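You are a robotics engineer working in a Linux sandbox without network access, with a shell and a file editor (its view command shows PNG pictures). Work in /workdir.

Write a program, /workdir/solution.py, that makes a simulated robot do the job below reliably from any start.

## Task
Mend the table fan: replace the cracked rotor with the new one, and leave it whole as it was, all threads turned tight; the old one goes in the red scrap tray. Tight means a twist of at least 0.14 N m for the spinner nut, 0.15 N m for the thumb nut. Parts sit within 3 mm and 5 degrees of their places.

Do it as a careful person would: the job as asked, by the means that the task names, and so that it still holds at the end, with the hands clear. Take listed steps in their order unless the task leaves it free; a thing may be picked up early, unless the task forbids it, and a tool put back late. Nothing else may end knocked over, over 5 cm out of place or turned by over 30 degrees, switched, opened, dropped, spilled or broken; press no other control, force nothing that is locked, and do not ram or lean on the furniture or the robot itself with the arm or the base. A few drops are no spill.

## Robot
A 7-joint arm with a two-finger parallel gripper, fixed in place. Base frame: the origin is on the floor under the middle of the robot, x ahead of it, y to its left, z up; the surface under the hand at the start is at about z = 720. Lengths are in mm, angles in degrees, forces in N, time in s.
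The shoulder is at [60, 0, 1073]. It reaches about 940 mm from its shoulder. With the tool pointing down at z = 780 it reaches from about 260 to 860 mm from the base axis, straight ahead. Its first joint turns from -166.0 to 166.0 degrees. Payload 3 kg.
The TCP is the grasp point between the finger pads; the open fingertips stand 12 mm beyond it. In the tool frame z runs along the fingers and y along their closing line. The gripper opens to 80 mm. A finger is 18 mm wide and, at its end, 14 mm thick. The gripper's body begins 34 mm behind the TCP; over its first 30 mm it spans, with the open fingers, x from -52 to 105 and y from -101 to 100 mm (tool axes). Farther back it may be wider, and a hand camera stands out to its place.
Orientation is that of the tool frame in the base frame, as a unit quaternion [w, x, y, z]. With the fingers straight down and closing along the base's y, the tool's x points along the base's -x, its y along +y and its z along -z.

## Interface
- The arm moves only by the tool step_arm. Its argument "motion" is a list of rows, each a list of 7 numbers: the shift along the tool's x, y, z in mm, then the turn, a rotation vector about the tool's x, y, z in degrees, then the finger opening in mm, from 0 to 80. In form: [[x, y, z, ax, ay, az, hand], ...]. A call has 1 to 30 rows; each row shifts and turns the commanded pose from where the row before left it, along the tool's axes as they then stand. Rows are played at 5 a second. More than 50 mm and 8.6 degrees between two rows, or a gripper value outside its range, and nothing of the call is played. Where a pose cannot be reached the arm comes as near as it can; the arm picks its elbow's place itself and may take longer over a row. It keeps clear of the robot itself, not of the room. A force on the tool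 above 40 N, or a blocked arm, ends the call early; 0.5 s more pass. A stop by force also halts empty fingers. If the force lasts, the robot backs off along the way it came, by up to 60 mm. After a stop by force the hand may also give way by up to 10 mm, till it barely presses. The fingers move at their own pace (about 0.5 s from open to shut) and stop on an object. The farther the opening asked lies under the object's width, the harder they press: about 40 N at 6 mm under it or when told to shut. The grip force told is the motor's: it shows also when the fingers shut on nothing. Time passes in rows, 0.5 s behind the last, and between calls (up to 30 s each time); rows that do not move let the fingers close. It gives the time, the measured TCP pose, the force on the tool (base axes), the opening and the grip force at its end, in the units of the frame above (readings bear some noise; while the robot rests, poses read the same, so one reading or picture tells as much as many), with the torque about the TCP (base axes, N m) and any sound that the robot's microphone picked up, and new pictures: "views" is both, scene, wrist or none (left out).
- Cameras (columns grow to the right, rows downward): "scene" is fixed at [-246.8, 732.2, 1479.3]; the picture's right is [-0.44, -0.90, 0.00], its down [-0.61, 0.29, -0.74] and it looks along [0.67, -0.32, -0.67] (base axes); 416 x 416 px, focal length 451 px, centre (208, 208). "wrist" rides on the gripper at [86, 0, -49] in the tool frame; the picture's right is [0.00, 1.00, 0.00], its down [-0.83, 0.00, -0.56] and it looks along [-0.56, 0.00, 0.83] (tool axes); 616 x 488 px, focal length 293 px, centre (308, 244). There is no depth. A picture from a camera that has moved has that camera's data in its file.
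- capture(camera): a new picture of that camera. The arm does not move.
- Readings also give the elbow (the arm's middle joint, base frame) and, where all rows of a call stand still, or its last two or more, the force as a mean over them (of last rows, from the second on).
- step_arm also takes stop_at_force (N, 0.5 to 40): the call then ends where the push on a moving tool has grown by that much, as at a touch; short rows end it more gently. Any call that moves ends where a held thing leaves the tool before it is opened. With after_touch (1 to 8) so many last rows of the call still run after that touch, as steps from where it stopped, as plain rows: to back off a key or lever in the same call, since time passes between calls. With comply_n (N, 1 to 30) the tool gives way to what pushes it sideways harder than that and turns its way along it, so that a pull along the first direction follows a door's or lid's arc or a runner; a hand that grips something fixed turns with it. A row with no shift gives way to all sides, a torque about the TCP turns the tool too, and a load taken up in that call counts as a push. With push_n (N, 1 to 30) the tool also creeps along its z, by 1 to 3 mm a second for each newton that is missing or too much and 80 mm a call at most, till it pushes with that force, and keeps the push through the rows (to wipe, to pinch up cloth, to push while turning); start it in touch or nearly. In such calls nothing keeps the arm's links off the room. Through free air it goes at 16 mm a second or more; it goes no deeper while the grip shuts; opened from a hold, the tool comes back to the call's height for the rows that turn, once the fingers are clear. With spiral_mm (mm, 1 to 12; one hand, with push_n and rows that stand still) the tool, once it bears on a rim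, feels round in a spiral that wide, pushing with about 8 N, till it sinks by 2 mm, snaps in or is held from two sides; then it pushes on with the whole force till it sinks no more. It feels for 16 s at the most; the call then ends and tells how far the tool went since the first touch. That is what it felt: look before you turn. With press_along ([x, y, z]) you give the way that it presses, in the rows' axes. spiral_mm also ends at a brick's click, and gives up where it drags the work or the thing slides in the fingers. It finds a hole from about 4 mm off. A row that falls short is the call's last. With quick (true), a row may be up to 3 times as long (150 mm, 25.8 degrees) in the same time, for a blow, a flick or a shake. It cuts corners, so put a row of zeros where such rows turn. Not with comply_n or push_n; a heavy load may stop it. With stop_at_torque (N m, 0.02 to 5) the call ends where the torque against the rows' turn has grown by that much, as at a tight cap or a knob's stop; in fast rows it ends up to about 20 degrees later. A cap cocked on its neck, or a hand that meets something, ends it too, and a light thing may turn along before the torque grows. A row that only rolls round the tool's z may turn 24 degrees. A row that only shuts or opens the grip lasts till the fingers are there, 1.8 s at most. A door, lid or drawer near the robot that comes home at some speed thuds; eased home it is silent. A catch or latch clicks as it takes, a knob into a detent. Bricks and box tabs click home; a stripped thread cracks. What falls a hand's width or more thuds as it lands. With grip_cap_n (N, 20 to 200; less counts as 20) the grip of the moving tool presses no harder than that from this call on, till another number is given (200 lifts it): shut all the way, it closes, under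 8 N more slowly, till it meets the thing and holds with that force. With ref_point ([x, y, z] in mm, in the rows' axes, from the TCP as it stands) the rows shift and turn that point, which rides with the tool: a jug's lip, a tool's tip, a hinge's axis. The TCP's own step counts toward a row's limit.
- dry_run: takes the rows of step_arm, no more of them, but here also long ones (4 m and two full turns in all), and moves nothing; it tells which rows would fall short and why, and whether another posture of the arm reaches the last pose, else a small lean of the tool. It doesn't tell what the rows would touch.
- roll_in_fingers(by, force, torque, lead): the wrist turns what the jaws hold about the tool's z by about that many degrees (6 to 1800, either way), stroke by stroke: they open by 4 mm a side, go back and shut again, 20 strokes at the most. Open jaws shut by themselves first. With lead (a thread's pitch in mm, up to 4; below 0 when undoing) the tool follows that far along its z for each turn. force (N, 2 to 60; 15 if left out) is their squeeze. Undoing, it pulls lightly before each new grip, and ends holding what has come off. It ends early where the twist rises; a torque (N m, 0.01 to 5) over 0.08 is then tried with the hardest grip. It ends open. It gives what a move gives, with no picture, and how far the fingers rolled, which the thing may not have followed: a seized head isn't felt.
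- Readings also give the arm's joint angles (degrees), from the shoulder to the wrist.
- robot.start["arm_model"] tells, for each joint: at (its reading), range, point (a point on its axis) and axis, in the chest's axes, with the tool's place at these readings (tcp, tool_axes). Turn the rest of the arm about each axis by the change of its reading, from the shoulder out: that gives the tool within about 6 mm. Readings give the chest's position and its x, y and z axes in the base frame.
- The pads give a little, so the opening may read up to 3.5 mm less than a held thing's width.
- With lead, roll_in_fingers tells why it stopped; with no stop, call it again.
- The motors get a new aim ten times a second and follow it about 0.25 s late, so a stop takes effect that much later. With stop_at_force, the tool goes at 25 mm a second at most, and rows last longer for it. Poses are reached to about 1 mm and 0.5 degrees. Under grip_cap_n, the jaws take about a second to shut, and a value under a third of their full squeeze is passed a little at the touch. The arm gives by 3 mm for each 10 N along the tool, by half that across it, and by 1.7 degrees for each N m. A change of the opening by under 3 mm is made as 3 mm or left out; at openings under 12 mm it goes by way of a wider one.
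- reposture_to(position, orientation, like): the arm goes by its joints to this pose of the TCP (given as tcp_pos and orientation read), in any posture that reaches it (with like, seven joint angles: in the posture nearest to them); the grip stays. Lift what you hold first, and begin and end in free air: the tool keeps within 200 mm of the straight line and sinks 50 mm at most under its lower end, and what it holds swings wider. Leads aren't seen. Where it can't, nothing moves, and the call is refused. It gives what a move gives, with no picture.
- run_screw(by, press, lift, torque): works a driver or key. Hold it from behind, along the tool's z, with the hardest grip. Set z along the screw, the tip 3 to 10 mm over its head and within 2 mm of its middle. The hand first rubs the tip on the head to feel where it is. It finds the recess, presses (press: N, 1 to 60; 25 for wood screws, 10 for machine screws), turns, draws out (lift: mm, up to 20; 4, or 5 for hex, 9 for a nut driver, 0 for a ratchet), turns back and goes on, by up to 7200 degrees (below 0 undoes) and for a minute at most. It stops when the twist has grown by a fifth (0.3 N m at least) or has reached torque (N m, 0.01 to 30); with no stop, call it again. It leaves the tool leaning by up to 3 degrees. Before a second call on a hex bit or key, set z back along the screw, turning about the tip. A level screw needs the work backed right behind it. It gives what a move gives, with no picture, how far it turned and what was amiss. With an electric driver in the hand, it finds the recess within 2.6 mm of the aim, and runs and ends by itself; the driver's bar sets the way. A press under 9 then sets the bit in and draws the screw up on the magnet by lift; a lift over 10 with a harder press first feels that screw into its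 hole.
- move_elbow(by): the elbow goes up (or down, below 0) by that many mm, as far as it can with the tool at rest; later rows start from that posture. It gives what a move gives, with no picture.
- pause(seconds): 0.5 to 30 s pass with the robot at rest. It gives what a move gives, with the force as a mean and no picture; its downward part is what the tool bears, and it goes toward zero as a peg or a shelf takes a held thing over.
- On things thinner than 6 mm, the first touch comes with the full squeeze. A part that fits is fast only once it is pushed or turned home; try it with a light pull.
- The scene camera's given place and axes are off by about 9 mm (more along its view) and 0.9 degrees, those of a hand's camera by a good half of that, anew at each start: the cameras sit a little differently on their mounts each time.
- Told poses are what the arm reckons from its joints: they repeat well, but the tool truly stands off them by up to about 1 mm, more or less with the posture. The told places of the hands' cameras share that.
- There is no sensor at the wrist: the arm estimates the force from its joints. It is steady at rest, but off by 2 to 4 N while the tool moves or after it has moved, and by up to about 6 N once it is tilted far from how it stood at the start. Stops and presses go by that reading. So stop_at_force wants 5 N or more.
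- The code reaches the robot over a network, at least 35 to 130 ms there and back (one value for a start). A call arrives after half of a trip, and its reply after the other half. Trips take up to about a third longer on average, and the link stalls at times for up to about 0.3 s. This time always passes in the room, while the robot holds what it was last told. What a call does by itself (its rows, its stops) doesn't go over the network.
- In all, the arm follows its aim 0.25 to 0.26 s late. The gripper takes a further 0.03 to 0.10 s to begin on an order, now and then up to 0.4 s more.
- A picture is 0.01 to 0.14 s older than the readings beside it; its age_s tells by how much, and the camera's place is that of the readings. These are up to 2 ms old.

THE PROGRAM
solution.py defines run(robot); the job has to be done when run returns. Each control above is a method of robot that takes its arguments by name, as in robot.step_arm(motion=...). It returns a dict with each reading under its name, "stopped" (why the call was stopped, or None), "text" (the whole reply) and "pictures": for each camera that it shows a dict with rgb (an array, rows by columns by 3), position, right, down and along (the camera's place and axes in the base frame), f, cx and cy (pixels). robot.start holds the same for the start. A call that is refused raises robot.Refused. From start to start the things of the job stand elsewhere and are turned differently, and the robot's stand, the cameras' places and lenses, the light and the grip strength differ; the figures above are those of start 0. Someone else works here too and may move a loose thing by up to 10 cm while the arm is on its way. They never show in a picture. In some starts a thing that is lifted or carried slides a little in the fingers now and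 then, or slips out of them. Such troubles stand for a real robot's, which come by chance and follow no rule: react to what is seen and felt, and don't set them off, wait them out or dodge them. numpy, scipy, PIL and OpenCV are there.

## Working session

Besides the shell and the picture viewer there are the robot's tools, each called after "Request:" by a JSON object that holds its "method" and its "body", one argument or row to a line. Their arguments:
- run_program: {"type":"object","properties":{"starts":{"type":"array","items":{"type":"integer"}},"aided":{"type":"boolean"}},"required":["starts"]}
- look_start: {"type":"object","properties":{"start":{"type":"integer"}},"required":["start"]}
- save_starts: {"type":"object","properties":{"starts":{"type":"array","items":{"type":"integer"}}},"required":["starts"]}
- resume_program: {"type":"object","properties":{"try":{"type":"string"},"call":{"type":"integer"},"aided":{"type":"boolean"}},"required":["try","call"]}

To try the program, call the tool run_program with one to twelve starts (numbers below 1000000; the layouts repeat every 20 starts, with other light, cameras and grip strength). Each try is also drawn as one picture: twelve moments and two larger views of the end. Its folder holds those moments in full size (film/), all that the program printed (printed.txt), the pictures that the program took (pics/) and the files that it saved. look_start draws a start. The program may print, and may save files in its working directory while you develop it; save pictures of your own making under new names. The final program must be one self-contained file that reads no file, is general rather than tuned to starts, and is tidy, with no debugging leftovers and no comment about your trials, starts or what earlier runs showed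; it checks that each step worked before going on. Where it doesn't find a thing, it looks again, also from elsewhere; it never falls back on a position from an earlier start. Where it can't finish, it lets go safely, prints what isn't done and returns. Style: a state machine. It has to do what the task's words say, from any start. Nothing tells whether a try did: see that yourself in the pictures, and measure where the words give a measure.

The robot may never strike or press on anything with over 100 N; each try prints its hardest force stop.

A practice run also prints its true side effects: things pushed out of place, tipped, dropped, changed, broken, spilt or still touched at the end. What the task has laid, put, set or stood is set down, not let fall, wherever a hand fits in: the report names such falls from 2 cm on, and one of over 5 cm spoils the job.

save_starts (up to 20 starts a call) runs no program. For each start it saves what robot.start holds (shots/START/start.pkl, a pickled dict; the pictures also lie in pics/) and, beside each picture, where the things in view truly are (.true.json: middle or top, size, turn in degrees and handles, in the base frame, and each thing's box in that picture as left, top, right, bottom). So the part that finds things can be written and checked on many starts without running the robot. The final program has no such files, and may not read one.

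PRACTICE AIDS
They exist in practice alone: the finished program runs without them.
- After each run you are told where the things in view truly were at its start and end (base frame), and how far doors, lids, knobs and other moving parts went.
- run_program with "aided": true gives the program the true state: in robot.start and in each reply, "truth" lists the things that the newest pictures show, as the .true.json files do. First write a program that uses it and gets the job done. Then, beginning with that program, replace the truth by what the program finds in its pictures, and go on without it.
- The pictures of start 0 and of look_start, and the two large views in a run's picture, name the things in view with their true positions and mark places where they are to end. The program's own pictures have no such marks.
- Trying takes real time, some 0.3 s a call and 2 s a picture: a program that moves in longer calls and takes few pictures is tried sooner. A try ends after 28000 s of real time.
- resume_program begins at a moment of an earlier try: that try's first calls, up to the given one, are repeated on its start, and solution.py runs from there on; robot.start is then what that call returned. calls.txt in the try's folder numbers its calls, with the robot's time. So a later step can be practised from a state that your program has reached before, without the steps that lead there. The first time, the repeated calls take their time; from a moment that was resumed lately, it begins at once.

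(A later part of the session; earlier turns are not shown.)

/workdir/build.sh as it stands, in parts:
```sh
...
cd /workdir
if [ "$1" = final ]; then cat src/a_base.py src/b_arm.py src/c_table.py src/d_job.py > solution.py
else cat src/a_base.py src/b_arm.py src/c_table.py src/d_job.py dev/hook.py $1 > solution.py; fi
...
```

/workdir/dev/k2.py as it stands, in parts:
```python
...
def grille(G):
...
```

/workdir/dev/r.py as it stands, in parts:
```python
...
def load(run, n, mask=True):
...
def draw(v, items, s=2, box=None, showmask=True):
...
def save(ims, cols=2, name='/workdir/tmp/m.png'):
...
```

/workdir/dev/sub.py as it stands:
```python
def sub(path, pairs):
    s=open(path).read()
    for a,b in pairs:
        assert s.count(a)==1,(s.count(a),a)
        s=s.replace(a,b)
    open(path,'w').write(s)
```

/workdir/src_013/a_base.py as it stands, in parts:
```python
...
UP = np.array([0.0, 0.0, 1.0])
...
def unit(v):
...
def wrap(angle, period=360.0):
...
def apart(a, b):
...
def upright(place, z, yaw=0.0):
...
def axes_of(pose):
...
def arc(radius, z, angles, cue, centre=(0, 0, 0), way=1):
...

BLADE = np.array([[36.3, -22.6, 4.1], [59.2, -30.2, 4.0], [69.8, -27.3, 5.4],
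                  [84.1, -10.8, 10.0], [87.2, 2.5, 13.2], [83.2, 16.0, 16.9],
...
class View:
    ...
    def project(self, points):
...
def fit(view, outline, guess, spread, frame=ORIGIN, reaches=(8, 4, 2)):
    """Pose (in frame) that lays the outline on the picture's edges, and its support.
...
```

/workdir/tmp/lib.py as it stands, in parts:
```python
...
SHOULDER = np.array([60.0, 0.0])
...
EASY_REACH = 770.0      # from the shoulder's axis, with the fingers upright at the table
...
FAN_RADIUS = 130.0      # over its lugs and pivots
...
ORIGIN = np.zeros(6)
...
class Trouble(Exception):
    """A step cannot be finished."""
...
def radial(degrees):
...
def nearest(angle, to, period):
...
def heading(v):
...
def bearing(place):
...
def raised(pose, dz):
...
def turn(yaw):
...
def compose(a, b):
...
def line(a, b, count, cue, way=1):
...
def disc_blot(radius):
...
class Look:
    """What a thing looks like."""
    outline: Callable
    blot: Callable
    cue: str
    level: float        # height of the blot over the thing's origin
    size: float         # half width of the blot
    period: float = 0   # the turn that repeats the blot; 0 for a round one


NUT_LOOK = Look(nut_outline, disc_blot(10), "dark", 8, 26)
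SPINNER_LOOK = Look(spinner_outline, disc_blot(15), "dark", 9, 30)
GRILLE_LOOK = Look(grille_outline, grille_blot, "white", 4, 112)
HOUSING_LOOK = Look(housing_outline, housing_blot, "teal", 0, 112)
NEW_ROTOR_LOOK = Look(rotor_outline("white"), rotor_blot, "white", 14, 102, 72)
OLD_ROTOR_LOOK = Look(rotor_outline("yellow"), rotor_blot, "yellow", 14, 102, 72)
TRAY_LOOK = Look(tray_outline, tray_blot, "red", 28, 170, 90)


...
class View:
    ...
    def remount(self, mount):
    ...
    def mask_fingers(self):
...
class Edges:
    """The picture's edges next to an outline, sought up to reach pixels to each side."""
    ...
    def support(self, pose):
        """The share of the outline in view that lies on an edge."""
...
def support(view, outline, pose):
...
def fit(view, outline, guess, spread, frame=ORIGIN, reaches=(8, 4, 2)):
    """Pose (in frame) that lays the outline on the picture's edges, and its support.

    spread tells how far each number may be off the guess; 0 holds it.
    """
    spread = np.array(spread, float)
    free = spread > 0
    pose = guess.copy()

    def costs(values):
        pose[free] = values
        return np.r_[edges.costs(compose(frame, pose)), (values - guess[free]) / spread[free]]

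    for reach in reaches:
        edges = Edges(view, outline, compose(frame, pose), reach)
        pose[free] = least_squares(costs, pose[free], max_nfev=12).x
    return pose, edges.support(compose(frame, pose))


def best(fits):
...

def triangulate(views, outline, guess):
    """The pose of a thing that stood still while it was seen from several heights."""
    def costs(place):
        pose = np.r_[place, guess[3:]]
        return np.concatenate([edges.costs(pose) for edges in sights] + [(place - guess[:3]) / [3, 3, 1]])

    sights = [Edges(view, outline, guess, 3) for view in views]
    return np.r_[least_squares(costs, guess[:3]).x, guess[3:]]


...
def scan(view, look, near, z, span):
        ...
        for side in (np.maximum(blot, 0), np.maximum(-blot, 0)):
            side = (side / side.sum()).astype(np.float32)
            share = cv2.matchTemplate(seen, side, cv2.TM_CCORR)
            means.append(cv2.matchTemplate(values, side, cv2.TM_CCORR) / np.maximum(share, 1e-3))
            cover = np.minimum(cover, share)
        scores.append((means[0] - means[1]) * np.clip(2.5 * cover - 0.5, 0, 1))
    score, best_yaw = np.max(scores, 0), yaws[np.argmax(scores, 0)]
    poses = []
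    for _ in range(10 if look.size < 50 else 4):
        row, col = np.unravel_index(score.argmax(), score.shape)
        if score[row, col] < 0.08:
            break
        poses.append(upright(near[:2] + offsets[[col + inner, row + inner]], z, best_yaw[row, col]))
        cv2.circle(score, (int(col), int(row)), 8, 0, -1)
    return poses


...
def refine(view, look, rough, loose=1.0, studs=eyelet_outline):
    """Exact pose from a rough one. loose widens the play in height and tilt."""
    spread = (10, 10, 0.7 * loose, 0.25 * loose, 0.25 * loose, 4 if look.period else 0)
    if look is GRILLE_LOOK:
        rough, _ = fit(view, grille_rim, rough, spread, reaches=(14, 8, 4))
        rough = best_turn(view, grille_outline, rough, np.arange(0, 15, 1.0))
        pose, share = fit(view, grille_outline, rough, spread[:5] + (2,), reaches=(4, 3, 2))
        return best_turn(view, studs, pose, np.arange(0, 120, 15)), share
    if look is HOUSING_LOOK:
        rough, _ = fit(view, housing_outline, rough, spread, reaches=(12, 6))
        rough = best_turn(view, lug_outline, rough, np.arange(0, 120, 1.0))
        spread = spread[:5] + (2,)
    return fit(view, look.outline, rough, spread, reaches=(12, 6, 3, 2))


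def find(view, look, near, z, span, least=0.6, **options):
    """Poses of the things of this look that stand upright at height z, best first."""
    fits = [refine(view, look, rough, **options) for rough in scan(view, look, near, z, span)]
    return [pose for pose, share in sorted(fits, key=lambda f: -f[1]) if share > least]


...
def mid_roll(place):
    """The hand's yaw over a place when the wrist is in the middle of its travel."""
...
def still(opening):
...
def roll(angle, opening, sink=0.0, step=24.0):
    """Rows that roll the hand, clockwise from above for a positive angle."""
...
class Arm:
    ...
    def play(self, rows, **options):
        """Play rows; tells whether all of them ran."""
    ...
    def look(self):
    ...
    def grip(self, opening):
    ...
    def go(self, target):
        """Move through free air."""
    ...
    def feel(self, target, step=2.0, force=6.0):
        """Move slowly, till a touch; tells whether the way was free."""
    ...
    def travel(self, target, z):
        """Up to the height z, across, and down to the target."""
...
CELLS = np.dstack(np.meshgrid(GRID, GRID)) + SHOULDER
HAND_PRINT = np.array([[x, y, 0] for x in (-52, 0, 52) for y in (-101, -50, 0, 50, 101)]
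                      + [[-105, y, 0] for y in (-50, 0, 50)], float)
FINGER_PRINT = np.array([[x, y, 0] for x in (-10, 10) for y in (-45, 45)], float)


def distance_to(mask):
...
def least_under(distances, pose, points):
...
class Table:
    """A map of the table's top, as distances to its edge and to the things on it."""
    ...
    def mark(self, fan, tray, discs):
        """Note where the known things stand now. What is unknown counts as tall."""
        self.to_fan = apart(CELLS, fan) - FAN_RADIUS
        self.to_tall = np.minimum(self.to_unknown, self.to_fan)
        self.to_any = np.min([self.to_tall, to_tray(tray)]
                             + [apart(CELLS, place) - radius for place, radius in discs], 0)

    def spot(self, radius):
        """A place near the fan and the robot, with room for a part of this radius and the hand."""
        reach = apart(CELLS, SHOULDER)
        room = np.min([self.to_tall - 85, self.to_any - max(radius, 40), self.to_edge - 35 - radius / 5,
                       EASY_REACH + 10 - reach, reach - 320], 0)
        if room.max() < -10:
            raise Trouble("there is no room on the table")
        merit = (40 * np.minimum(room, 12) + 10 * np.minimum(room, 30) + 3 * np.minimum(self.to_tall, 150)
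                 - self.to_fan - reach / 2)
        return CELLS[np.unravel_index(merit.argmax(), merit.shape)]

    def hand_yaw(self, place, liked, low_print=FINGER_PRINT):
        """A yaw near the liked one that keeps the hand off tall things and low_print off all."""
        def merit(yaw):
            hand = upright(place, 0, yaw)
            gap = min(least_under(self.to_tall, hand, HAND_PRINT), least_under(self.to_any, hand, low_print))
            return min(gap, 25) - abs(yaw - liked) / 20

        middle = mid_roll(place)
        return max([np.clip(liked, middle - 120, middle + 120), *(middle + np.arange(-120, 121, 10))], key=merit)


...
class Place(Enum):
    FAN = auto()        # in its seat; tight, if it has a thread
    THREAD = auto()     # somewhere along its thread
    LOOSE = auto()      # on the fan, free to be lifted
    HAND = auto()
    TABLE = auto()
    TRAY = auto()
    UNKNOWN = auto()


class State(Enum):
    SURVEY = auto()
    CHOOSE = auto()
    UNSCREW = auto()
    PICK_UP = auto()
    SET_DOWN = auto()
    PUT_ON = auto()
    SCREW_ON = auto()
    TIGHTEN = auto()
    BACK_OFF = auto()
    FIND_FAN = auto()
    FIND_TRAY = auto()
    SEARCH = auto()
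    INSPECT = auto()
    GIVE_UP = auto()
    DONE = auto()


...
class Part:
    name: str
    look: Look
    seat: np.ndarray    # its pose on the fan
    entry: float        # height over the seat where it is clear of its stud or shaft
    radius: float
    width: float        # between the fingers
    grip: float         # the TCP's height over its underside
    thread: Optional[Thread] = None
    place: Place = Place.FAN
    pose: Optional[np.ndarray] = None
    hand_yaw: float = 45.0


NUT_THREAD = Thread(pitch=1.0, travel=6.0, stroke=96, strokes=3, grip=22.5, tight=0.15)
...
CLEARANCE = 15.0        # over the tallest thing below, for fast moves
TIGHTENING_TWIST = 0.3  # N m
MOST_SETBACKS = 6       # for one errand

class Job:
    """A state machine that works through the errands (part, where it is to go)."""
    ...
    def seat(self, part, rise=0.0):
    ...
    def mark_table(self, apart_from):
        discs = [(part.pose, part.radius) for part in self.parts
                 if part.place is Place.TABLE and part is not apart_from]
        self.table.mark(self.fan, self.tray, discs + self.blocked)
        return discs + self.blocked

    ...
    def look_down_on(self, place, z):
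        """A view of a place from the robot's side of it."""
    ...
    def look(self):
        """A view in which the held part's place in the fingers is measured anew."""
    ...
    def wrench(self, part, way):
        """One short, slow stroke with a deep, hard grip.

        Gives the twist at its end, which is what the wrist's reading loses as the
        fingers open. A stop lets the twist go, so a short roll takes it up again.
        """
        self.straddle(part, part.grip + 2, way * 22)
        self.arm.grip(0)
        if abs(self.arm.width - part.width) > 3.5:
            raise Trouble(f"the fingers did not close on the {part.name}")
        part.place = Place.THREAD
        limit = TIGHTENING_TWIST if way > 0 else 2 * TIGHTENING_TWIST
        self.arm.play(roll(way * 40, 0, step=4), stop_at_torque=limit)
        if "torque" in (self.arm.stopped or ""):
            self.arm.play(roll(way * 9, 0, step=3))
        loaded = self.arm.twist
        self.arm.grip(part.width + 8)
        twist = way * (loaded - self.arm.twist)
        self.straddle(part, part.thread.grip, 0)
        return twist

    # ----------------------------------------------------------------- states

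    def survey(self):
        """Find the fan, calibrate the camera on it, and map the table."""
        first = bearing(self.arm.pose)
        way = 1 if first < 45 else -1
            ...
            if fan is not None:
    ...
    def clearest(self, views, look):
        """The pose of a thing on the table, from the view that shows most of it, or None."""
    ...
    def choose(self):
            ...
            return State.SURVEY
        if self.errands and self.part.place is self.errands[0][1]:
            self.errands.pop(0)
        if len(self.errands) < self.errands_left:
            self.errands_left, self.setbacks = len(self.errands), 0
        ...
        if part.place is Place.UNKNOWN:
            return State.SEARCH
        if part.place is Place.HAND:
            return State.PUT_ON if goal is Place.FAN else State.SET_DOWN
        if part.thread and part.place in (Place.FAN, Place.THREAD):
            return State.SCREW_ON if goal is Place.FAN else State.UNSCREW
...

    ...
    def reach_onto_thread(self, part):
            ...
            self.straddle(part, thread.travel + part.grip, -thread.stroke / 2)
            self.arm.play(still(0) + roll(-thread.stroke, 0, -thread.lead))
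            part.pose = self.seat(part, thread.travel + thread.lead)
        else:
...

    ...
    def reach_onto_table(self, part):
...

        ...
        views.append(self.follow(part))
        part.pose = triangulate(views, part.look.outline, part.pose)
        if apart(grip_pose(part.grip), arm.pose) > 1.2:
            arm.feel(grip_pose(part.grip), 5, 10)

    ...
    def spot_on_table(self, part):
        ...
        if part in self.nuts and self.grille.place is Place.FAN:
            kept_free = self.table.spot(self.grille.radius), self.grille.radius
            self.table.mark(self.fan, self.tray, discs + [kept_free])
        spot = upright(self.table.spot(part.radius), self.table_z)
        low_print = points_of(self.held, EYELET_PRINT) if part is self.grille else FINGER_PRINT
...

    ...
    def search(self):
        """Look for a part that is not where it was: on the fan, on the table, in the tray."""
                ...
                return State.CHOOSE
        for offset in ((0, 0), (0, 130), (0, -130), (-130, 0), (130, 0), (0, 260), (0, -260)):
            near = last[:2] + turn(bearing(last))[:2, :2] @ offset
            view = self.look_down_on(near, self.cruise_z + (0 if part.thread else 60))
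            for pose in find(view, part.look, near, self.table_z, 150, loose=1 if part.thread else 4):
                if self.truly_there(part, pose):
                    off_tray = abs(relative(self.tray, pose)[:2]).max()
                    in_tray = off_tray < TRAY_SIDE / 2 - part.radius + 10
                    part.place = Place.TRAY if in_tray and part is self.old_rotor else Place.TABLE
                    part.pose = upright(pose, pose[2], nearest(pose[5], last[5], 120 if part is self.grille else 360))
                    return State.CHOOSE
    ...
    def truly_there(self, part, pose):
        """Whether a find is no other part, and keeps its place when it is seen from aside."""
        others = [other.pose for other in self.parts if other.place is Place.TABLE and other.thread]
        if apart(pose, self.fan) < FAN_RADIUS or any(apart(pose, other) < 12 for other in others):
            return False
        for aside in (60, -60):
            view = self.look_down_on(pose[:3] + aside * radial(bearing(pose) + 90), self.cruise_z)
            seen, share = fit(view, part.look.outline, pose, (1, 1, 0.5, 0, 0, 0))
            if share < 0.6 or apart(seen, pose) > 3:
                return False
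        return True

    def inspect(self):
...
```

```bash
cd /workdir; python3 - <<'E'
import sys; sys.path.insert(0,'dev')
from sub import sub
sub('src/a_base.py', [('''BLADE = np.array(''','''def lying_outline(profile, bores, tilt):
    """Silhouette and bore of a turned part that rests with its top tipped toward -x.

    profile and bores are lists of (radius, height over the part's middle).
    """
    axes = axes_of([0, 0, 0, 0, -tilt, 0])
    angles = np.arange(0.0, 360.0, 15.0)
    radii = np.repeat(profile, len(angles), 0)[:, 0]
    skin = np.concatenate([arc(radius, z, angles, "")[0] for radius, z in profile]) @ axes.T
    middle = -UP * skin[:, 2].min()

    def outline(eye):
        sights = skin + middle - eye
        hull = cv2.convexHull(np.float32(sights[:, :2] / sights[:, 2:]), returnPoints=False).ravel()
        edges = []
        for a, b in zip(hull, np.roll(hull, -1)):
            if abs(radii[a] - radii[b]) < 1:
                count = int(np.linalg.norm(skin[b] - skin[a]) / 2.5) + 1
                edges += [(skin[a] + (skin[b] - skin[a]) * (k + 0.5) / count, unit(skin[b] - skin[a])) for k in range(count)]
        for radius, z in bores:
            if np.sign(z) * unit(eye) @ axes[:, 2] > 0.35:
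                points, tangents, _ = arc(radius, z, angles[::2], "", way=np.sign(z))
                edges += zip(points @ axes.T, tangents @ axes.T)
        points, tangents = np.transpose(edges, (1, 0, 2))
        return [(points + middle, tangents, "dark")]
    return outline


BLADE = np.array(''')])
E
./build.sh final; cd dev; cat > q2.py <<'E'
from r import *
import time, os, re
NP=[(8.5,-7.5),(11,-3.2),(11,7.5)]; NB=[(3.05,7.2),(3.05,-7.2)]
ATT={t:lying_outline(NP,NB,t) for t in (0,60,90,180)}
def hyp(v,near):
    res={}
    for t,o in ATT.items():
        yaws=np.arange(0,360,45.) if t%180 else [0]
        res[t]=sorted((fit(v,o,upright(near,720,y),(4,4,0.4,0,0,30 if t%180 else 0)) for y in yaws), key=lambda f:-f[1])
    return res
cases=[('013_start2',n) for n in (77,78,79)]+[('013_start9',n) for n in (82,83)]
for s in (0,1,3,6,10,11,14):
    for l in open(f'/workdir/runs/014_start{s}/printed.txt'):
        m=re.search(r'z (\d+) tilt (\d+) .* pics (\d+)',l)
        if m and 700<int(m[1])<740 and (int(m[2]) or s<2): cases+=[(f'014_start{s}',int(m[3])+k) for k in (0,1,2)]
ims=[]
for run,n in cases:
    v=load(run,n); T=[t for t in v.d['truth'] if t['name']=='thumb nut' and 700<t['centre'][2]<740]
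    if not T: continue
    t=min(T,key=lambda t: apart(t['centre'],v.hand)-(500 if t['tilt'] else 0)); t0=time.time()
    r=hyp(v,np.array(t['centre'])+[1.5,-1.5,0]); b=max(r,key=lambda k:r[k][0][1])
    opp=[f for f in r[90] if abs(wrap(f[0][5]-r[90][0][0][5]))>90]
    print(run,n,'true',t['tilt'],'best',b,{k:round(float(x[0][1]),2) for k,x in r.items()},'opp',round(float(opp[0][1]),2),r[b][0][0][:2]-t['centre'][:2],round(r[b][0][0][5]),f'd{np.linalg.norm(v.eye-t["centre"]):.0f} {time.time()-t0:.1f}s')
    p=v.project(np.array(t['centre'],float)).astype(int); p=np.clip(p,25,[591,463])
    ims.append(draw(v,[(ATT[b],r[b][0][0])],4,(p[0]-25,p[1]-25,p[0]+25,p[1]+25)))
save(ims,7)
E
python3 q2.py
```

```text
1494 tmp/lib.py
013_start2 77 true 180 best 180 {0: 0.86, 60: 0.9, 90: 0.88, 180: 1.0} opp 0.75 [ 1.8 -0.6] 0 d292 1.2s
013_start2 78 true 180 best 180 {0: 0.9, 60: 0.93, 90: 0.82, 180: 1.0} opp 0.79 [ 1.4 -0.7] 0 d278 1.3s
013_start2 79 true 180 best 180 {0: 0.89, 60: 0.94, 90: 0.91, 180: 1.0} opp 0.74 [ 1.4 -0.6] 0 d280 1.1s
013_start9 82 true 90 best 60 {0: 0.61, 60: 1.0, 90: 1.0, 180: 0.71} opp 0.85 [-1.1 -0.8] 120 d272 1.3s
013_start9 83 true 90 best 60 {0: 0.67, 60: 0.94, 90: 0.9, 180: 0.75} opp 0.75 [-0.9 -1.0] 251 d276 1.2s
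014_start0 25 true 0 best 0 {0: 1.0, 60: 0.82, 90: 0.69, 180: 0.94} opp 0.63 [-0.4 -0.0] 0 d262 0.9s
014_start0 26 true 0 best 0 {0: 1.0, 60: 0.83, 90: 0.8, 180: 0.94} opp 0.75 [-0.1 -0.1] 0 d267 0.9s
014_start0 27 true 0 best 0 {0: 1.0, 60: 0.83, 90: 0.78, 180: 0.89} opp 0.74 [-0.6  0.1] 0 d265 1.1s
014_start0 43 true 0 best 0 {0: 1.0, 60: 0.82, 90: 0.77, 180: 0.96} opp 0.7 [0.2 0.6] 0 d262 1.2s
014_start0 44 true 0 best 0 {0: 1.0, 60: 0.83, 90: 0.85, 180: 0.9} opp 0.67 [-0.6 -0.0] 0 d269 1.2s
014_start0 45 true 0 best 0 {0: 1.0, 60: 0.83, 90: 0.8, 180: 0.88} opp 0.62 [-0.1  0.6] 0 d265 1.0s
014_start0 61 true 90 best 90 {0: 0.7, 60: 0.83, 90: 1.0, 180: 0.68} opp 0.82 [-0.4 -0.7] 304 d308 1.3s
014_start0 62 true 90 best 90 {0: 0.48, 60: 0.75, 90: 1.0, 180: 0.58} opp 0.87 [-0.7 -0.3] 303 d313 1.3s
014_start0 63 true 90 best 60 {0: 0.77, 60: 1.0, 90: 0.9, 180: 0.81} opp 0.85 [-0.8 -0.6] 337 d311 1.2s
014_start1 25 true 0 best 0 {0: 1.0, 60: 0.82, 90: 0.74, 180: 0.96} opp 0.68 [0.1 0.1] 0 d264 0.9s
014_start1 26 true 0 best 0 {0: 0.96, 60: 0.78, 90: 0.77, 180: 0.89} opp 0.71 [0.3 0.3] 0 d268 1.0s
014_start1 27 true 0 best 0 {0: 0.89, 60: 0.68, 90: 0.81, 180: 0.79} opp 0.75 [0.1 0.4] 0 d267 1.0s
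014_start1 43 true 0 best 0 {0: 1.0, 60: 0.79, 90: 0.72, 180: 0.97} opp 0.72 [-0.2  0.3] 0 d250 1.2s
014_start1 44 true 0 best 0 {0: 0.86, 60: 0.69, 90: 0.68, 180: 0.83} opp 0.56 [ 0.1 -0.0] 0 d254 1.3s
014_start1 45 true 0 best 0 {0: 0.97, 60: 0.81, 90: 0.78, 180: 0.89} opp 0.75 [0.7 0.9] 0 d267 1.4s
014_start1 61 true 58 best 60 {0: 0.74, 60: 1.0, 90: 0.87, 180: 0.71} opp 0.77 [-1.1 -0.3] -7 d260 1.5s
014_start1 62 true 58 best 60 {0: 0.83, 60: 1.0, 90: 0.87, 180: 0.81} opp 0.85 [-1.2 -0.3] -7 d267 1.5s
014_start1 63 true 58 best 60 {0: 0.69, 60: 0.85, 90: 0.79, 180: 0.59} opp 0.73 [-1.1 -0.6] -8 d264 1.3s
014_start3 62 true 90 best 90 {0: 0.94, 60: 0.92, 90: 1.0, 180: 0.81} opp 0.89 [ 0.3 -0.2] 244 d340 1.2s
014_start3 63 true 90 best 60 {0: 0.95, 60: 1.0, 90: 1.0, 180: 0.81} opp 0.89 [1.7 1.0] 345 d346 1.1s
014_start3 64 true 90 best 90 {0: 0.84, 60: 0.88, 90: 0.97, 180: 0.84} opp 0.89 [ 0.8 -0.2] 240 d344 1.2s
014_start6 61 true 90 best 90 {0: 0.46, 60: 0.58, 90: 0.79, 180: 0.5} opp 0.64 [-0.7 -0.9] 56 d271 1.3s
014_start6 62 true 90 best 90 {0: 0.49, 60: 0.55, 90: 0.79, 180: 0.44} opp 0.73 [-0.4 -0.4] 55 d276 1.3s
014_start6 63 true 90 best 90 {0: 0.61, 60: 0.63, 90: 0.72, 180: 0.57} opp 0.55 [-0.3 -0.9] 56 d274 1.4s
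014_start10 61 true 90 best 90 {0: 0.59, 60: 0.79, 90: 0.98, 180: 0.61} opp 0.81 [-0.4 -0.3] 326 d269 1.5s
014_start10 62 true 90 best 90 {0: 0.6, 60: 0.68, 90: 1.0, 180: 0.67} opp 0.83 [-0.8 -0.2] 329 d273 1.1s
014_start10 63 true 90 best 90 {0: 0.53, 60: 0.92, 90: 0.98, 180: 0.53} opp 0.83 [-0.5 -0.4] 326 d273 1.1s
014_start11 61 true 90 best 90 {0: 0.4, 60: 0.68, 90: 1.0, 180: 0.54} opp 0.74 [-1.2 -0.2] 320 d265 1.3s
014_start11 62 true 90 best 90 {0: 0.54, 60: 0.67, 90: 1.0, 180: 0.53} opp 0.76 [-1.4 -0.3] 323 d267 1.2s
014_start11 63 true 90 best 60 {0: 0.54, 60: 1.0, 90: 0.98, 180: 0.61} opp 0.74 [-1.3 -0.3] -23 d268 0.9s
014_start14 61 true 90 best 90 {0: 0.53, 60: 0.65, 90: 0.94, 180: 0.51} opp 0.76 [-0.5 -1.0] -11 d262 1.1s
014_start14 62 true 90 best 90 {0: 0.59, 60: 0.73, 90: 0.98, 180: 0.61} opp 0.77 [-1.1 -0.8] -12 d267 1.5s
014_start14 63 true 90 best 60 {0: 0.09, 60: 0.23, 90: 0.2, 180: 0.09} opp 0.13 [2.3 1.9] 254 d268 1.3s
```

View /workdir/tmp/m.png

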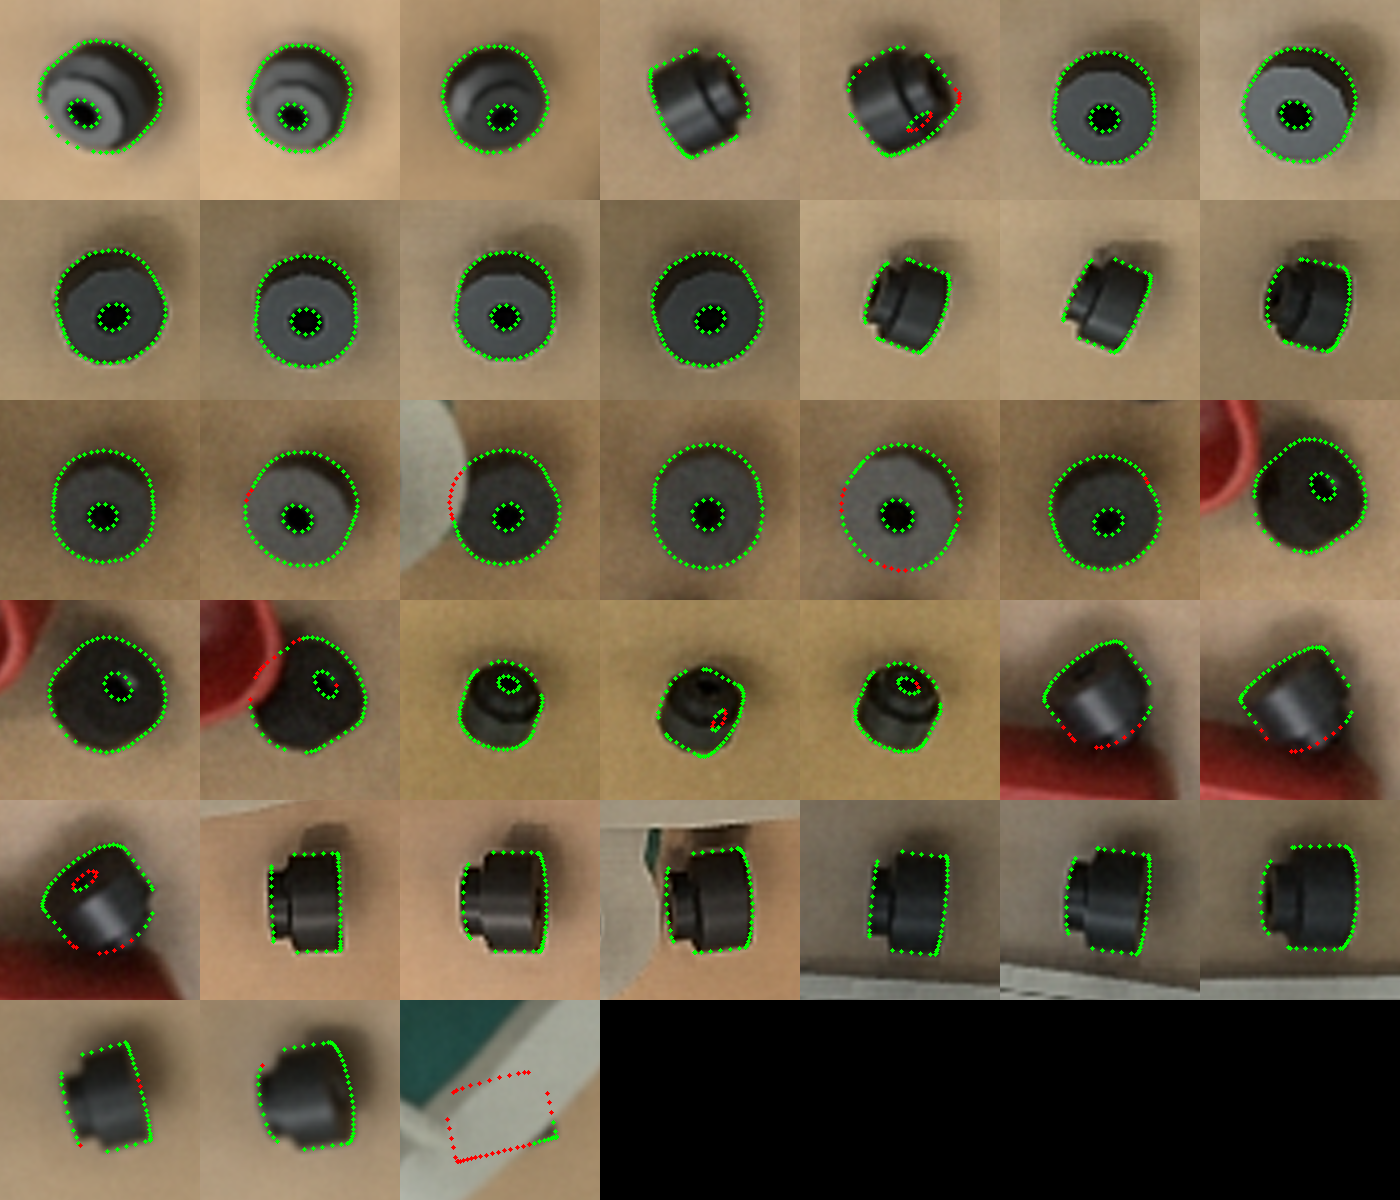

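```bash
cd /workdir; python3 - <<'E'
import sys; sys.path.insert(0,'dev')
from sub import sub
sub('src/a_base.py', [
('''            if abs(radii[a] - radii[b]) < 1:
                count = int(np.linalg.norm(skin[b] - skin[a]) / 2.5) + 1
                edges += [(skin[a] + (skin[b] - skin[a]) * (k + 0.5) / count, unit(skin[b] - skin[a])) for k in range(count)]
''','''            step = skin[b] - skin[a]
            count = int(np.linalg.norm(step) / 2.5) + 1
            if not 1 < abs(radii[a] - radii[b]) < 5:        # the hull bridges a shoulder
                edges += [(skin[a] + step * (k + 0.5) / count, unit(step)) for k in range(count)]
'''),
('''    period: float = 0   # the turn that repeats the blot; 0 for a round one


NUT_LOOK = Look(nut_outline, disc_blot(10), "dark", 8, 26)
SPINNER_LOOK = Look(spinner_outline, disc_blot(15), "dark", 9, 30)
''','''    period: float = 0   # the turn that repeats the blot; 0 for a round one
    lying: tuple = ()   # (tilt, outline) for each way that a small part can come to rest


NUT_SHAPE = [(8.5, -7.5), (11.0, -3.2), (11.0, 7.5)], [(3.05, 7.2), (3.05, -7.2)]
SPINNER_SHAPE = [(15.4, -9.0), (15.4, 6.4), (0.1, 9.4)], [(4.0, -9.0)]
NUT_LOOK = Look(nut_outline, disc_blot(10), "dark", 8, 26,
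                lying=tuple((tilt, lying_outline(*NUT_SHAPE, tilt)) for tilt in (0, 60, 90, 180)))
SPINNER_LOOK = Look(spinner_outline, disc_blot(15), "dark", 9, 30,
                    lying=tuple((tilt, lying_outline(*SPINNER_SHAPE, tilt)) for tilt in (0, 90, 169, 180)))
'''),
('''    spread tells how far each number may be off the guess; 0 holds it.
    """
    spread = np.array(spread, float)
''','''    spread tells how far each number may be off the guess; 0 holds it. For a
    thing that stood still, view may be a list of views.
    """
    views, spread = view if isinstance(view, list) else [view], np.array(spread, float)
'''),
('''        return np.r_[edges.costs(compose(frame, pose)), (values - guess[free]) / spread[free]]

    for reach in reaches:
        edges = Edges(view, outline, compose(frame, pose), reach)
        pose[free] = least_squares(costs, pose[free], max_nfev=12).x
    return pose, edges.support(compose(frame, pose))
''','''        placed = compose(frame, pose)
        return np.concatenate([edges.costs(placed) for edges in sights] + [(values - guess[free]) / spread[free]])

    for reach in reaches:
        sights = [Edges(each, outline, compose(frame, pose), reach) for each in views]
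        pose[free] = least_squares(costs, pose[free], max_nfev=12).x
    return pose, np.mean([edges.support(compose(frame, pose)) for edges in sights])
'''),
('''def triangulate(views, outline, guess):
    """The pose of a thing that stood still while it was seen from several heights."""
    def costs(place):
        pose = np.r_[place, guess[3:]]
        return np.concatenate([edges.costs(pose) for edges in sights] + [(place - guess[:3]) / [3, 3, 1]])

    sights = [Edges(view, outline, guess, 3) for view in views]
    return np.r_[least_squares(costs, guess[:3]).x, guess[3:]]
''','''def attitude(view, look, place):
    """How a small part lies at a place: its pose, the support, and its tilt."""
    return best((*fit(view, outline, upright(place, place[2], yaw), (4, 4, 0.4, 0, 0, 30 if tilt % 180 else 0)), tilt)
                for tilt, outline in look.lying for yaw in range(0, 360, 45 if tilt % 180 else 360))
'''),
('''    spread = (10, 10, 0.7 * loose''','''    if look.lying:
        return attitude(view, look, rough)[:2]
    spread = (10, 10, 0.7 * loose'''),
('''that stand upright at height z, best first''','''that rest at height z, best first'''),
('''    for _ in range(10 if look.size < 50 else 4):''','''    for _ in range(8 if look.lying else 4):'''),
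])
sub('src/c_table.py', [
('''FINGER_PRINT = np.array([[x, y, 0] for x in (-10, 10) for y in (-45, 45)], float)
''','''FINGER_PRINT = np.array([[x, y, 0] for x in (-10, 10) for y in (-45, 45)], float)
LEAN_PRINT = np.array([[x, y, 0] for x in range(-150, 301, 75) for y in (-100, 0, 100)], float)
'''),
('''        self.to_fan = apart(CELLS, fan) - FAN_RADIUS
''','''        self.fan = fan
        self.to_fan = apart(CELLS, fan) - FAN_RADIUS
'''),
('''    def spot(self, radius):
        """A place near the fan and the robot, with room for a part of this radius and the hand."""
''','''    def spot(self, radius, seat):
        """A place near the fan and the robot, with room for a part of this radius and the hand.

        The way there from the part's seat should cross the fan as little as it can.
        """
        way, inward = unit(CELLS - seat[:2]), (self.fan - seat)[:2]
        over_fan = way @ inward + np.sqrt((way @ inward) ** 2 - inward @ inward + FAN_RADIUS ** 2)
'''),
('''                 - self.to_fan - reach / 2)
''','''                 - self.to_fan - reach / 2 - 2 * over_fan)
'''),
('''    def hand_yaw(self, place, liked, low_print=FINGER_PRINT):
        """A yaw near the liked one that keeps the hand off tall things and low_print off all."""
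        def merit(yaw):
            hand = upright(place, 0, yaw)
            gap = min(least_under(self.to_tall, hand, HAND_PRINT), least_under(self.to_any, hand, low_print))
            return min(gap, 25) - abs(yaw - liked) / 20

        middle = mid_roll(place)
        return max([np.clip(liked, middle - 120, middle + 120), *(middle + np.arange(-120, 121, 10))], key=merit)
''','''    def gap(self, place, yaw, low_print=FINGER_PRINT, tall_print=HAND_PRINT):
        """How far, at this pose of the hand, tall_print keeps off tall things and low_print off all."""
        hand = upright(place, 0, yaw)
        return min(least_under(self.to_tall, hand, tall_print), least_under(self.to_any, hand, low_print))

    def hand_yaw(self, place, liked, low_print=FINGER_PRINT):
        """A yaw near the liked one at which the hand has room."""
        middle = mid_roll(place)
        return max([np.clip(liked, middle - 120, middle + 120), *(middle + np.arange(-120, 121, 10))],
                   key=lambda yaw: min(self.gap(place, yaw, low_print), 25) - abs(yaw - liked) / 20)

    def roomier_yaw(self, place, yaw, tall_print=HAND_PRINT):
        """This yaw or the opposite one, as far as the wrist can roll."""
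        middle = mid_roll(place)
        yaws = [each for each in nearest(yaw, middle, 180) + np.array([0, -180, 180]) if abs(each - middle) < 150]
        return max(yaws, key=lambda each: self.gap(place, each, tall_print=tall_print))

    def lookouts(self, place):
        """Places from which the whole table is seen, beginning with this one."""
        grid = ((self.to_edge > 30) & (apart(CELLS, SHOULDER) < EASY_REACH + 80))[::30, ::30]
        return [place[:2]] + sorted(CELLS[::30, ::30][grid], key=lambda cell: apart(cell, place))
'''),
])
sub('src/d_job.py', [
('''    TABLE = auto()
    TRAY = auto()
''','''    TABLE = auto()
    ASTRAY = auto()     # on the table, but perhaps toppled or too near the fan
    TRAY = auto()
'''),
('''    SEARCH = auto()
''','''    SEARCH = auto()
    RESCUE = auto()
'''),
('''    hand_yaw: float = 45.0
''','''    hand_yaw: float = 45.0
    rescues: int = 0
'''),
('''TIGHTENING_TWIST = 0.3  # N m
''','''SEARCH_HEIGHT = 300.0   # over the table; clear of all that stands on it
LEANS = (-28, 46)       # how far the hand can lean back and forward with its fingertips at the table
TIGHTENING_TWIST = 0.3  # N m
'''),
('''                 if part.place is Place.TABLE and part is not apart_from]''',
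 '''                 if part.place in (Place.TABLE, Place.ASTRAY) and part is not apart_from]'''),
('''    # ----------------------------------------------------------------- states
''','''    # ------------------------------------------------------------ stray parts

    def stooped(self, place, yaw, lean):
        """The hand's pose with its fingertips at the table, leaning about their closing line."""
        return np.r_[place[:2], self.table_z + 17, lean * radial(yaw + 90)[:2], yaw]

    def ease_to(self, *poses):
        for pose in poses:
            self.arm.feel(pose, 5, 12)
            if np.linalg.norm(self.arm.pose - pose) > 5:
                raise Trouble("the hand has no room to lean")

    def stoop(self, pose):
        """Come down to a low pose along the fingers."""
        behind = compose(pose, raised(ORIGIN, 110))
        self.arm.travel(upright(behind, self.cruise_z, pose[5]), self.cruise_z)
        self.ease_to(behind, pose)

    def straighten(self):
        self.ease_to(compose(self.arm.pose, raised(ORIGIN, 110)))
        self.arm.go(upright(self.arm.pose, self.cruise_z, self.arm.pose[5]))

    def close_on(self, part, play=3.5):
        self.arm.grip(0)
        if abs(self.arm.width - part.width) > play:
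            raise Trouble(f"the fingers did not close on the {part.name}")

    def examine(self, part):
        """Measure a stray part from close by, from two sides; gives its tilt."""
        views = []
        for rolled in (-45, 45):
            yaw = self.table.hand_yaw(part.pose, mid_roll(part.pose) + rolled)
            self.arm.travel(upright(part.pose, self.table_z + 65, yaw), self.cruise_z)
            views.append(self.look())
        pose, share, tilt = attitude(views, part.look, upright(part.pose, self.table_z))
        if share < 0.6:
            part.place = Place.UNKNOWN
            raise Trouble(f"the {part.name} is not seen where it was")
        part.pose = pose
        return tilt

    def tip_up(self, part, leans):
        """Take the part between the fingers at one lean, and set it down at the other."""
        first, last = (self.stooped(self.arm.pose, self.arm.pose[5], lean) for lean in leans)
        self.ease_to(first)
        self.close_on(part)
        self.ease_to(raised(first, 14), raised(last, 14))
        self.arm.feel(raised(last, -1), 1.5)
        self.arm.grip(part.width + 12)

    # ----------------------------------------------------------------- states
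'''),
('''        self.arm.grip(0)
        if abs(self.arm.width - part.width) > 3.5:
            raise Trouble(f"the fingers did not close on the {part.name}")
        part.place = Place.THREAD
''','''        self.close_on(part)
        part.place = Place.THREAD
'''),
('''        arm.grip(0)
        if abs(arm.width - part.width) > 3.5:
            raise Trouble(f"the fingers did not close on the {part.name}")
        guess =''','''        self.close_on(part)
        guess ='''),
('''        if self.errands and self.part.place is self.errands[0][1]:
            self.errands.pop(0)
''','''        if self.errands and self.errands[0][1] is (Place.TABLE if self.part.place is Place.ASTRAY else self.part.place):
            self.errands.pop(0)
'''),
('''            return State.SEARCH
        if part.place is Place.HAND:''','''            return State.SEARCH
        if part.place is Place.ASTRAY:
            return State.RESCUE
        if part.place is Place.HAND:'''),
('''            self.arm.play(still(0) + roll(-thread.stroke, 0, -thread.lead))
''','''            self.arm.play(still(0) + roll(-thread.stroke, 0, -thread.lead), stop_at_torque=0.25)
'''),
('''        part.pose = triangulate(views, part.look.outline, part.pose)
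''','''        part.pose, _ = fit(views, part.look.outline, part.pose, (3, 3, 1, 0, 0, 0), reaches=(3,))
'''),
('''self.table.spot(self.grille.radius), self.grille.radius''','''self.table.spot(self.grille.radius, self.fan), self.grille.radius'''),
('''self.table.spot(part.radius), self.table_z''','''self.table.spot(part.radius, self.seat(part)), self.table_z'''),
('''        for offset in ((0, 0), (0, 130), (0, -130), (-130, 0), (130, 0), (0, 260), (0, -260)):
            near = last[:2] + turn(bearing(last))[:2, :2] @ offset
            view = self.look_down_on(near, self.cruise_z + (0 if part.thread else 60))
            for pose in find(view, part.look, near, self.table_z, 150, loose=1 if part.thread else 4):
''','''        for near in self.table.lookouts(last):
            view = self.look_down_on(near, self.table_z + SEARCH_HEIGHT)
            for pose in find(view, part.look, near, self.table_z, 180, 0.7 if part.thread else 0.6, loose=4):
'''),
('''                    part.place = Place.TRAY if in_tray and part is self.old_rotor else Place.TABLE
''','''                    part.place = (Place.ASTRAY if part.thread else
                                  Place.TRAY if in_tray and part is self.old_rotor else Place.TABLE)
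'''),
('''        others = [other.pose for other in self.parts if other.place is Place.TABLE and other.thread]
        if apart(pose, self.fan) < FAN_RADIUS or any(apart(pose, other) < 12 for other in others):
            return False
        for aside in (60, -60):
            view = self.look_down_on(pose[:3] + aside * radial(bearing(pose) + 90), self.cruise_z)
            seen, share = fit(view, part.look.outline, pose, (1, 1, 0.5, 0, 0, 0))
            if share < 0.6 or apart(seen, pose) > 3:
                return False
        return True
''','''        others = [other.pose for other in self.parts if other.place in (Place.TABLE, Place.ASTRAY) and other.thread]
        if apart(pose, self.fan) < FAN_RADIUS - 20 or any(apart(pose, other) < 12 for other in others):
            return False
        agreeing = 0
        for aside in (90, -90, 0):
            view = self.look_down_on(pose[:3] + aside * radial(bearing(pose) + 90), self.table_z + SEARCH_HEIGHT)
            seen, share = refine(view, part.look, pose)
            agreeing += share > 0.6 and apart(seen, pose) < 4
        return agreeing > 1

    def rescue(self):
        """Bring a stray nut to an open spot, out from beside the fan, or a quarter turn nearer to upright."""
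        part, arm = self.part, self.arm
        self.mark_table(part)
        arm.opening = part.width + 18
        lean = np.interp(apart(part.pose, self.fan) - FAN_RADIUS, (5, 60), (LEANS[0], 0))
        tilt = 0 if lean else self.examine(part)
        if not lean and not tilt:
            part.place = Place.TABLE
            return State.CHOOSE
        part.rescues += 1
        if part.rescues > MOST_SETBACKS:
            raise Trouble(f"the {part.name} does not come to stand free and upright")
        if lean:
            yaw = nearest(heading(self.fan - part.pose), mid_roll(part.pose), 360)
        elif tilt < 180:
            yaw = self.table.roomier_yaw(part.pose, part.pose[5])
        else:
            yaw = arm.pose[5]
        leans = LEANS if abs(wrap(yaw - part.pose[5])) < 90 else LEANS[::-1]
        spot = upright(self.table.spot(105, self.fan), self.table_z)
        part.place = Place.UNKNOWN
        self.stoop(self.stooped(part.pose, yaw, lean))
        self.close_on(part, 14 if lean else 3.5)
        self.straighten()
        self.stoop(self.stooped(spot, self.table.roomier_yaw(spot, bearing(spot) + 90, LEAN_PRINT), lean))
        part.pose = spot
        arm.grip(part.width + 12)
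        if tilt:
            self.tip_up(part, leans)
        self.straighten()
        return State.SEARCH
'''),
])
E
./build.sh final; awk 'length>120' tmp/lib.py; cd dev; cat > q3.py <<'E'
from r import *
import lib, os, re, sys
runs=sorted({int(r.split('start')[1])%20:r for r in sorted(os.listdir('/workdir/runs')) if r[:3] in ('010','011','012','014') and r!='012_start206'}.items())
print([k for k,_ in runs])
class Rb: start=dict(orientation=[0,0,1,0],tcp_pos=[300,300,1000],gripper_width=80,stopped=None,wrist_torque=[0,0,0],**{'joint angles':[0]*7})
out={}
for k,run in runs:
    n=1
    while load(run,n).d['fan'] is None: n+=1
    m=n
    while load(run,m).hand[2]>1100: m+=1
    last=load(run,n); views=[load(run,i) for i in range(n-5,m)]
    for v in views: v.remount(last.d['mount']); v.mask_fingers()
    J=Job(Rb); J.fan=last.d['fan']; J.rim_z=J.fan[2]
    J.tray,J.new_rotor.pose=(J.clearest(views[5:],l) for l in (TRAY_LOOK,NEW_ROTOR_LOOK))
    J.table=Table(views,J.fan,J.tray,J.new_rotor.pose)
    out[k]=(J.fan,J.tray,J.new_rotor.pose,J.table)
pickle.dump(out,open('/workdir/tmp/tables.pkl','wb'))
E
time python3 q3.py
```

```text
1605 tmp/lib.py
[0, 1, 2, 3, 4, 5, 6, 7, 8, 9, 10, 11, 12, 13, 14, 15, 16, 17, 18, 19]
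real	1m28.394s
user	1m26.014s
sys	0m1.613s
```

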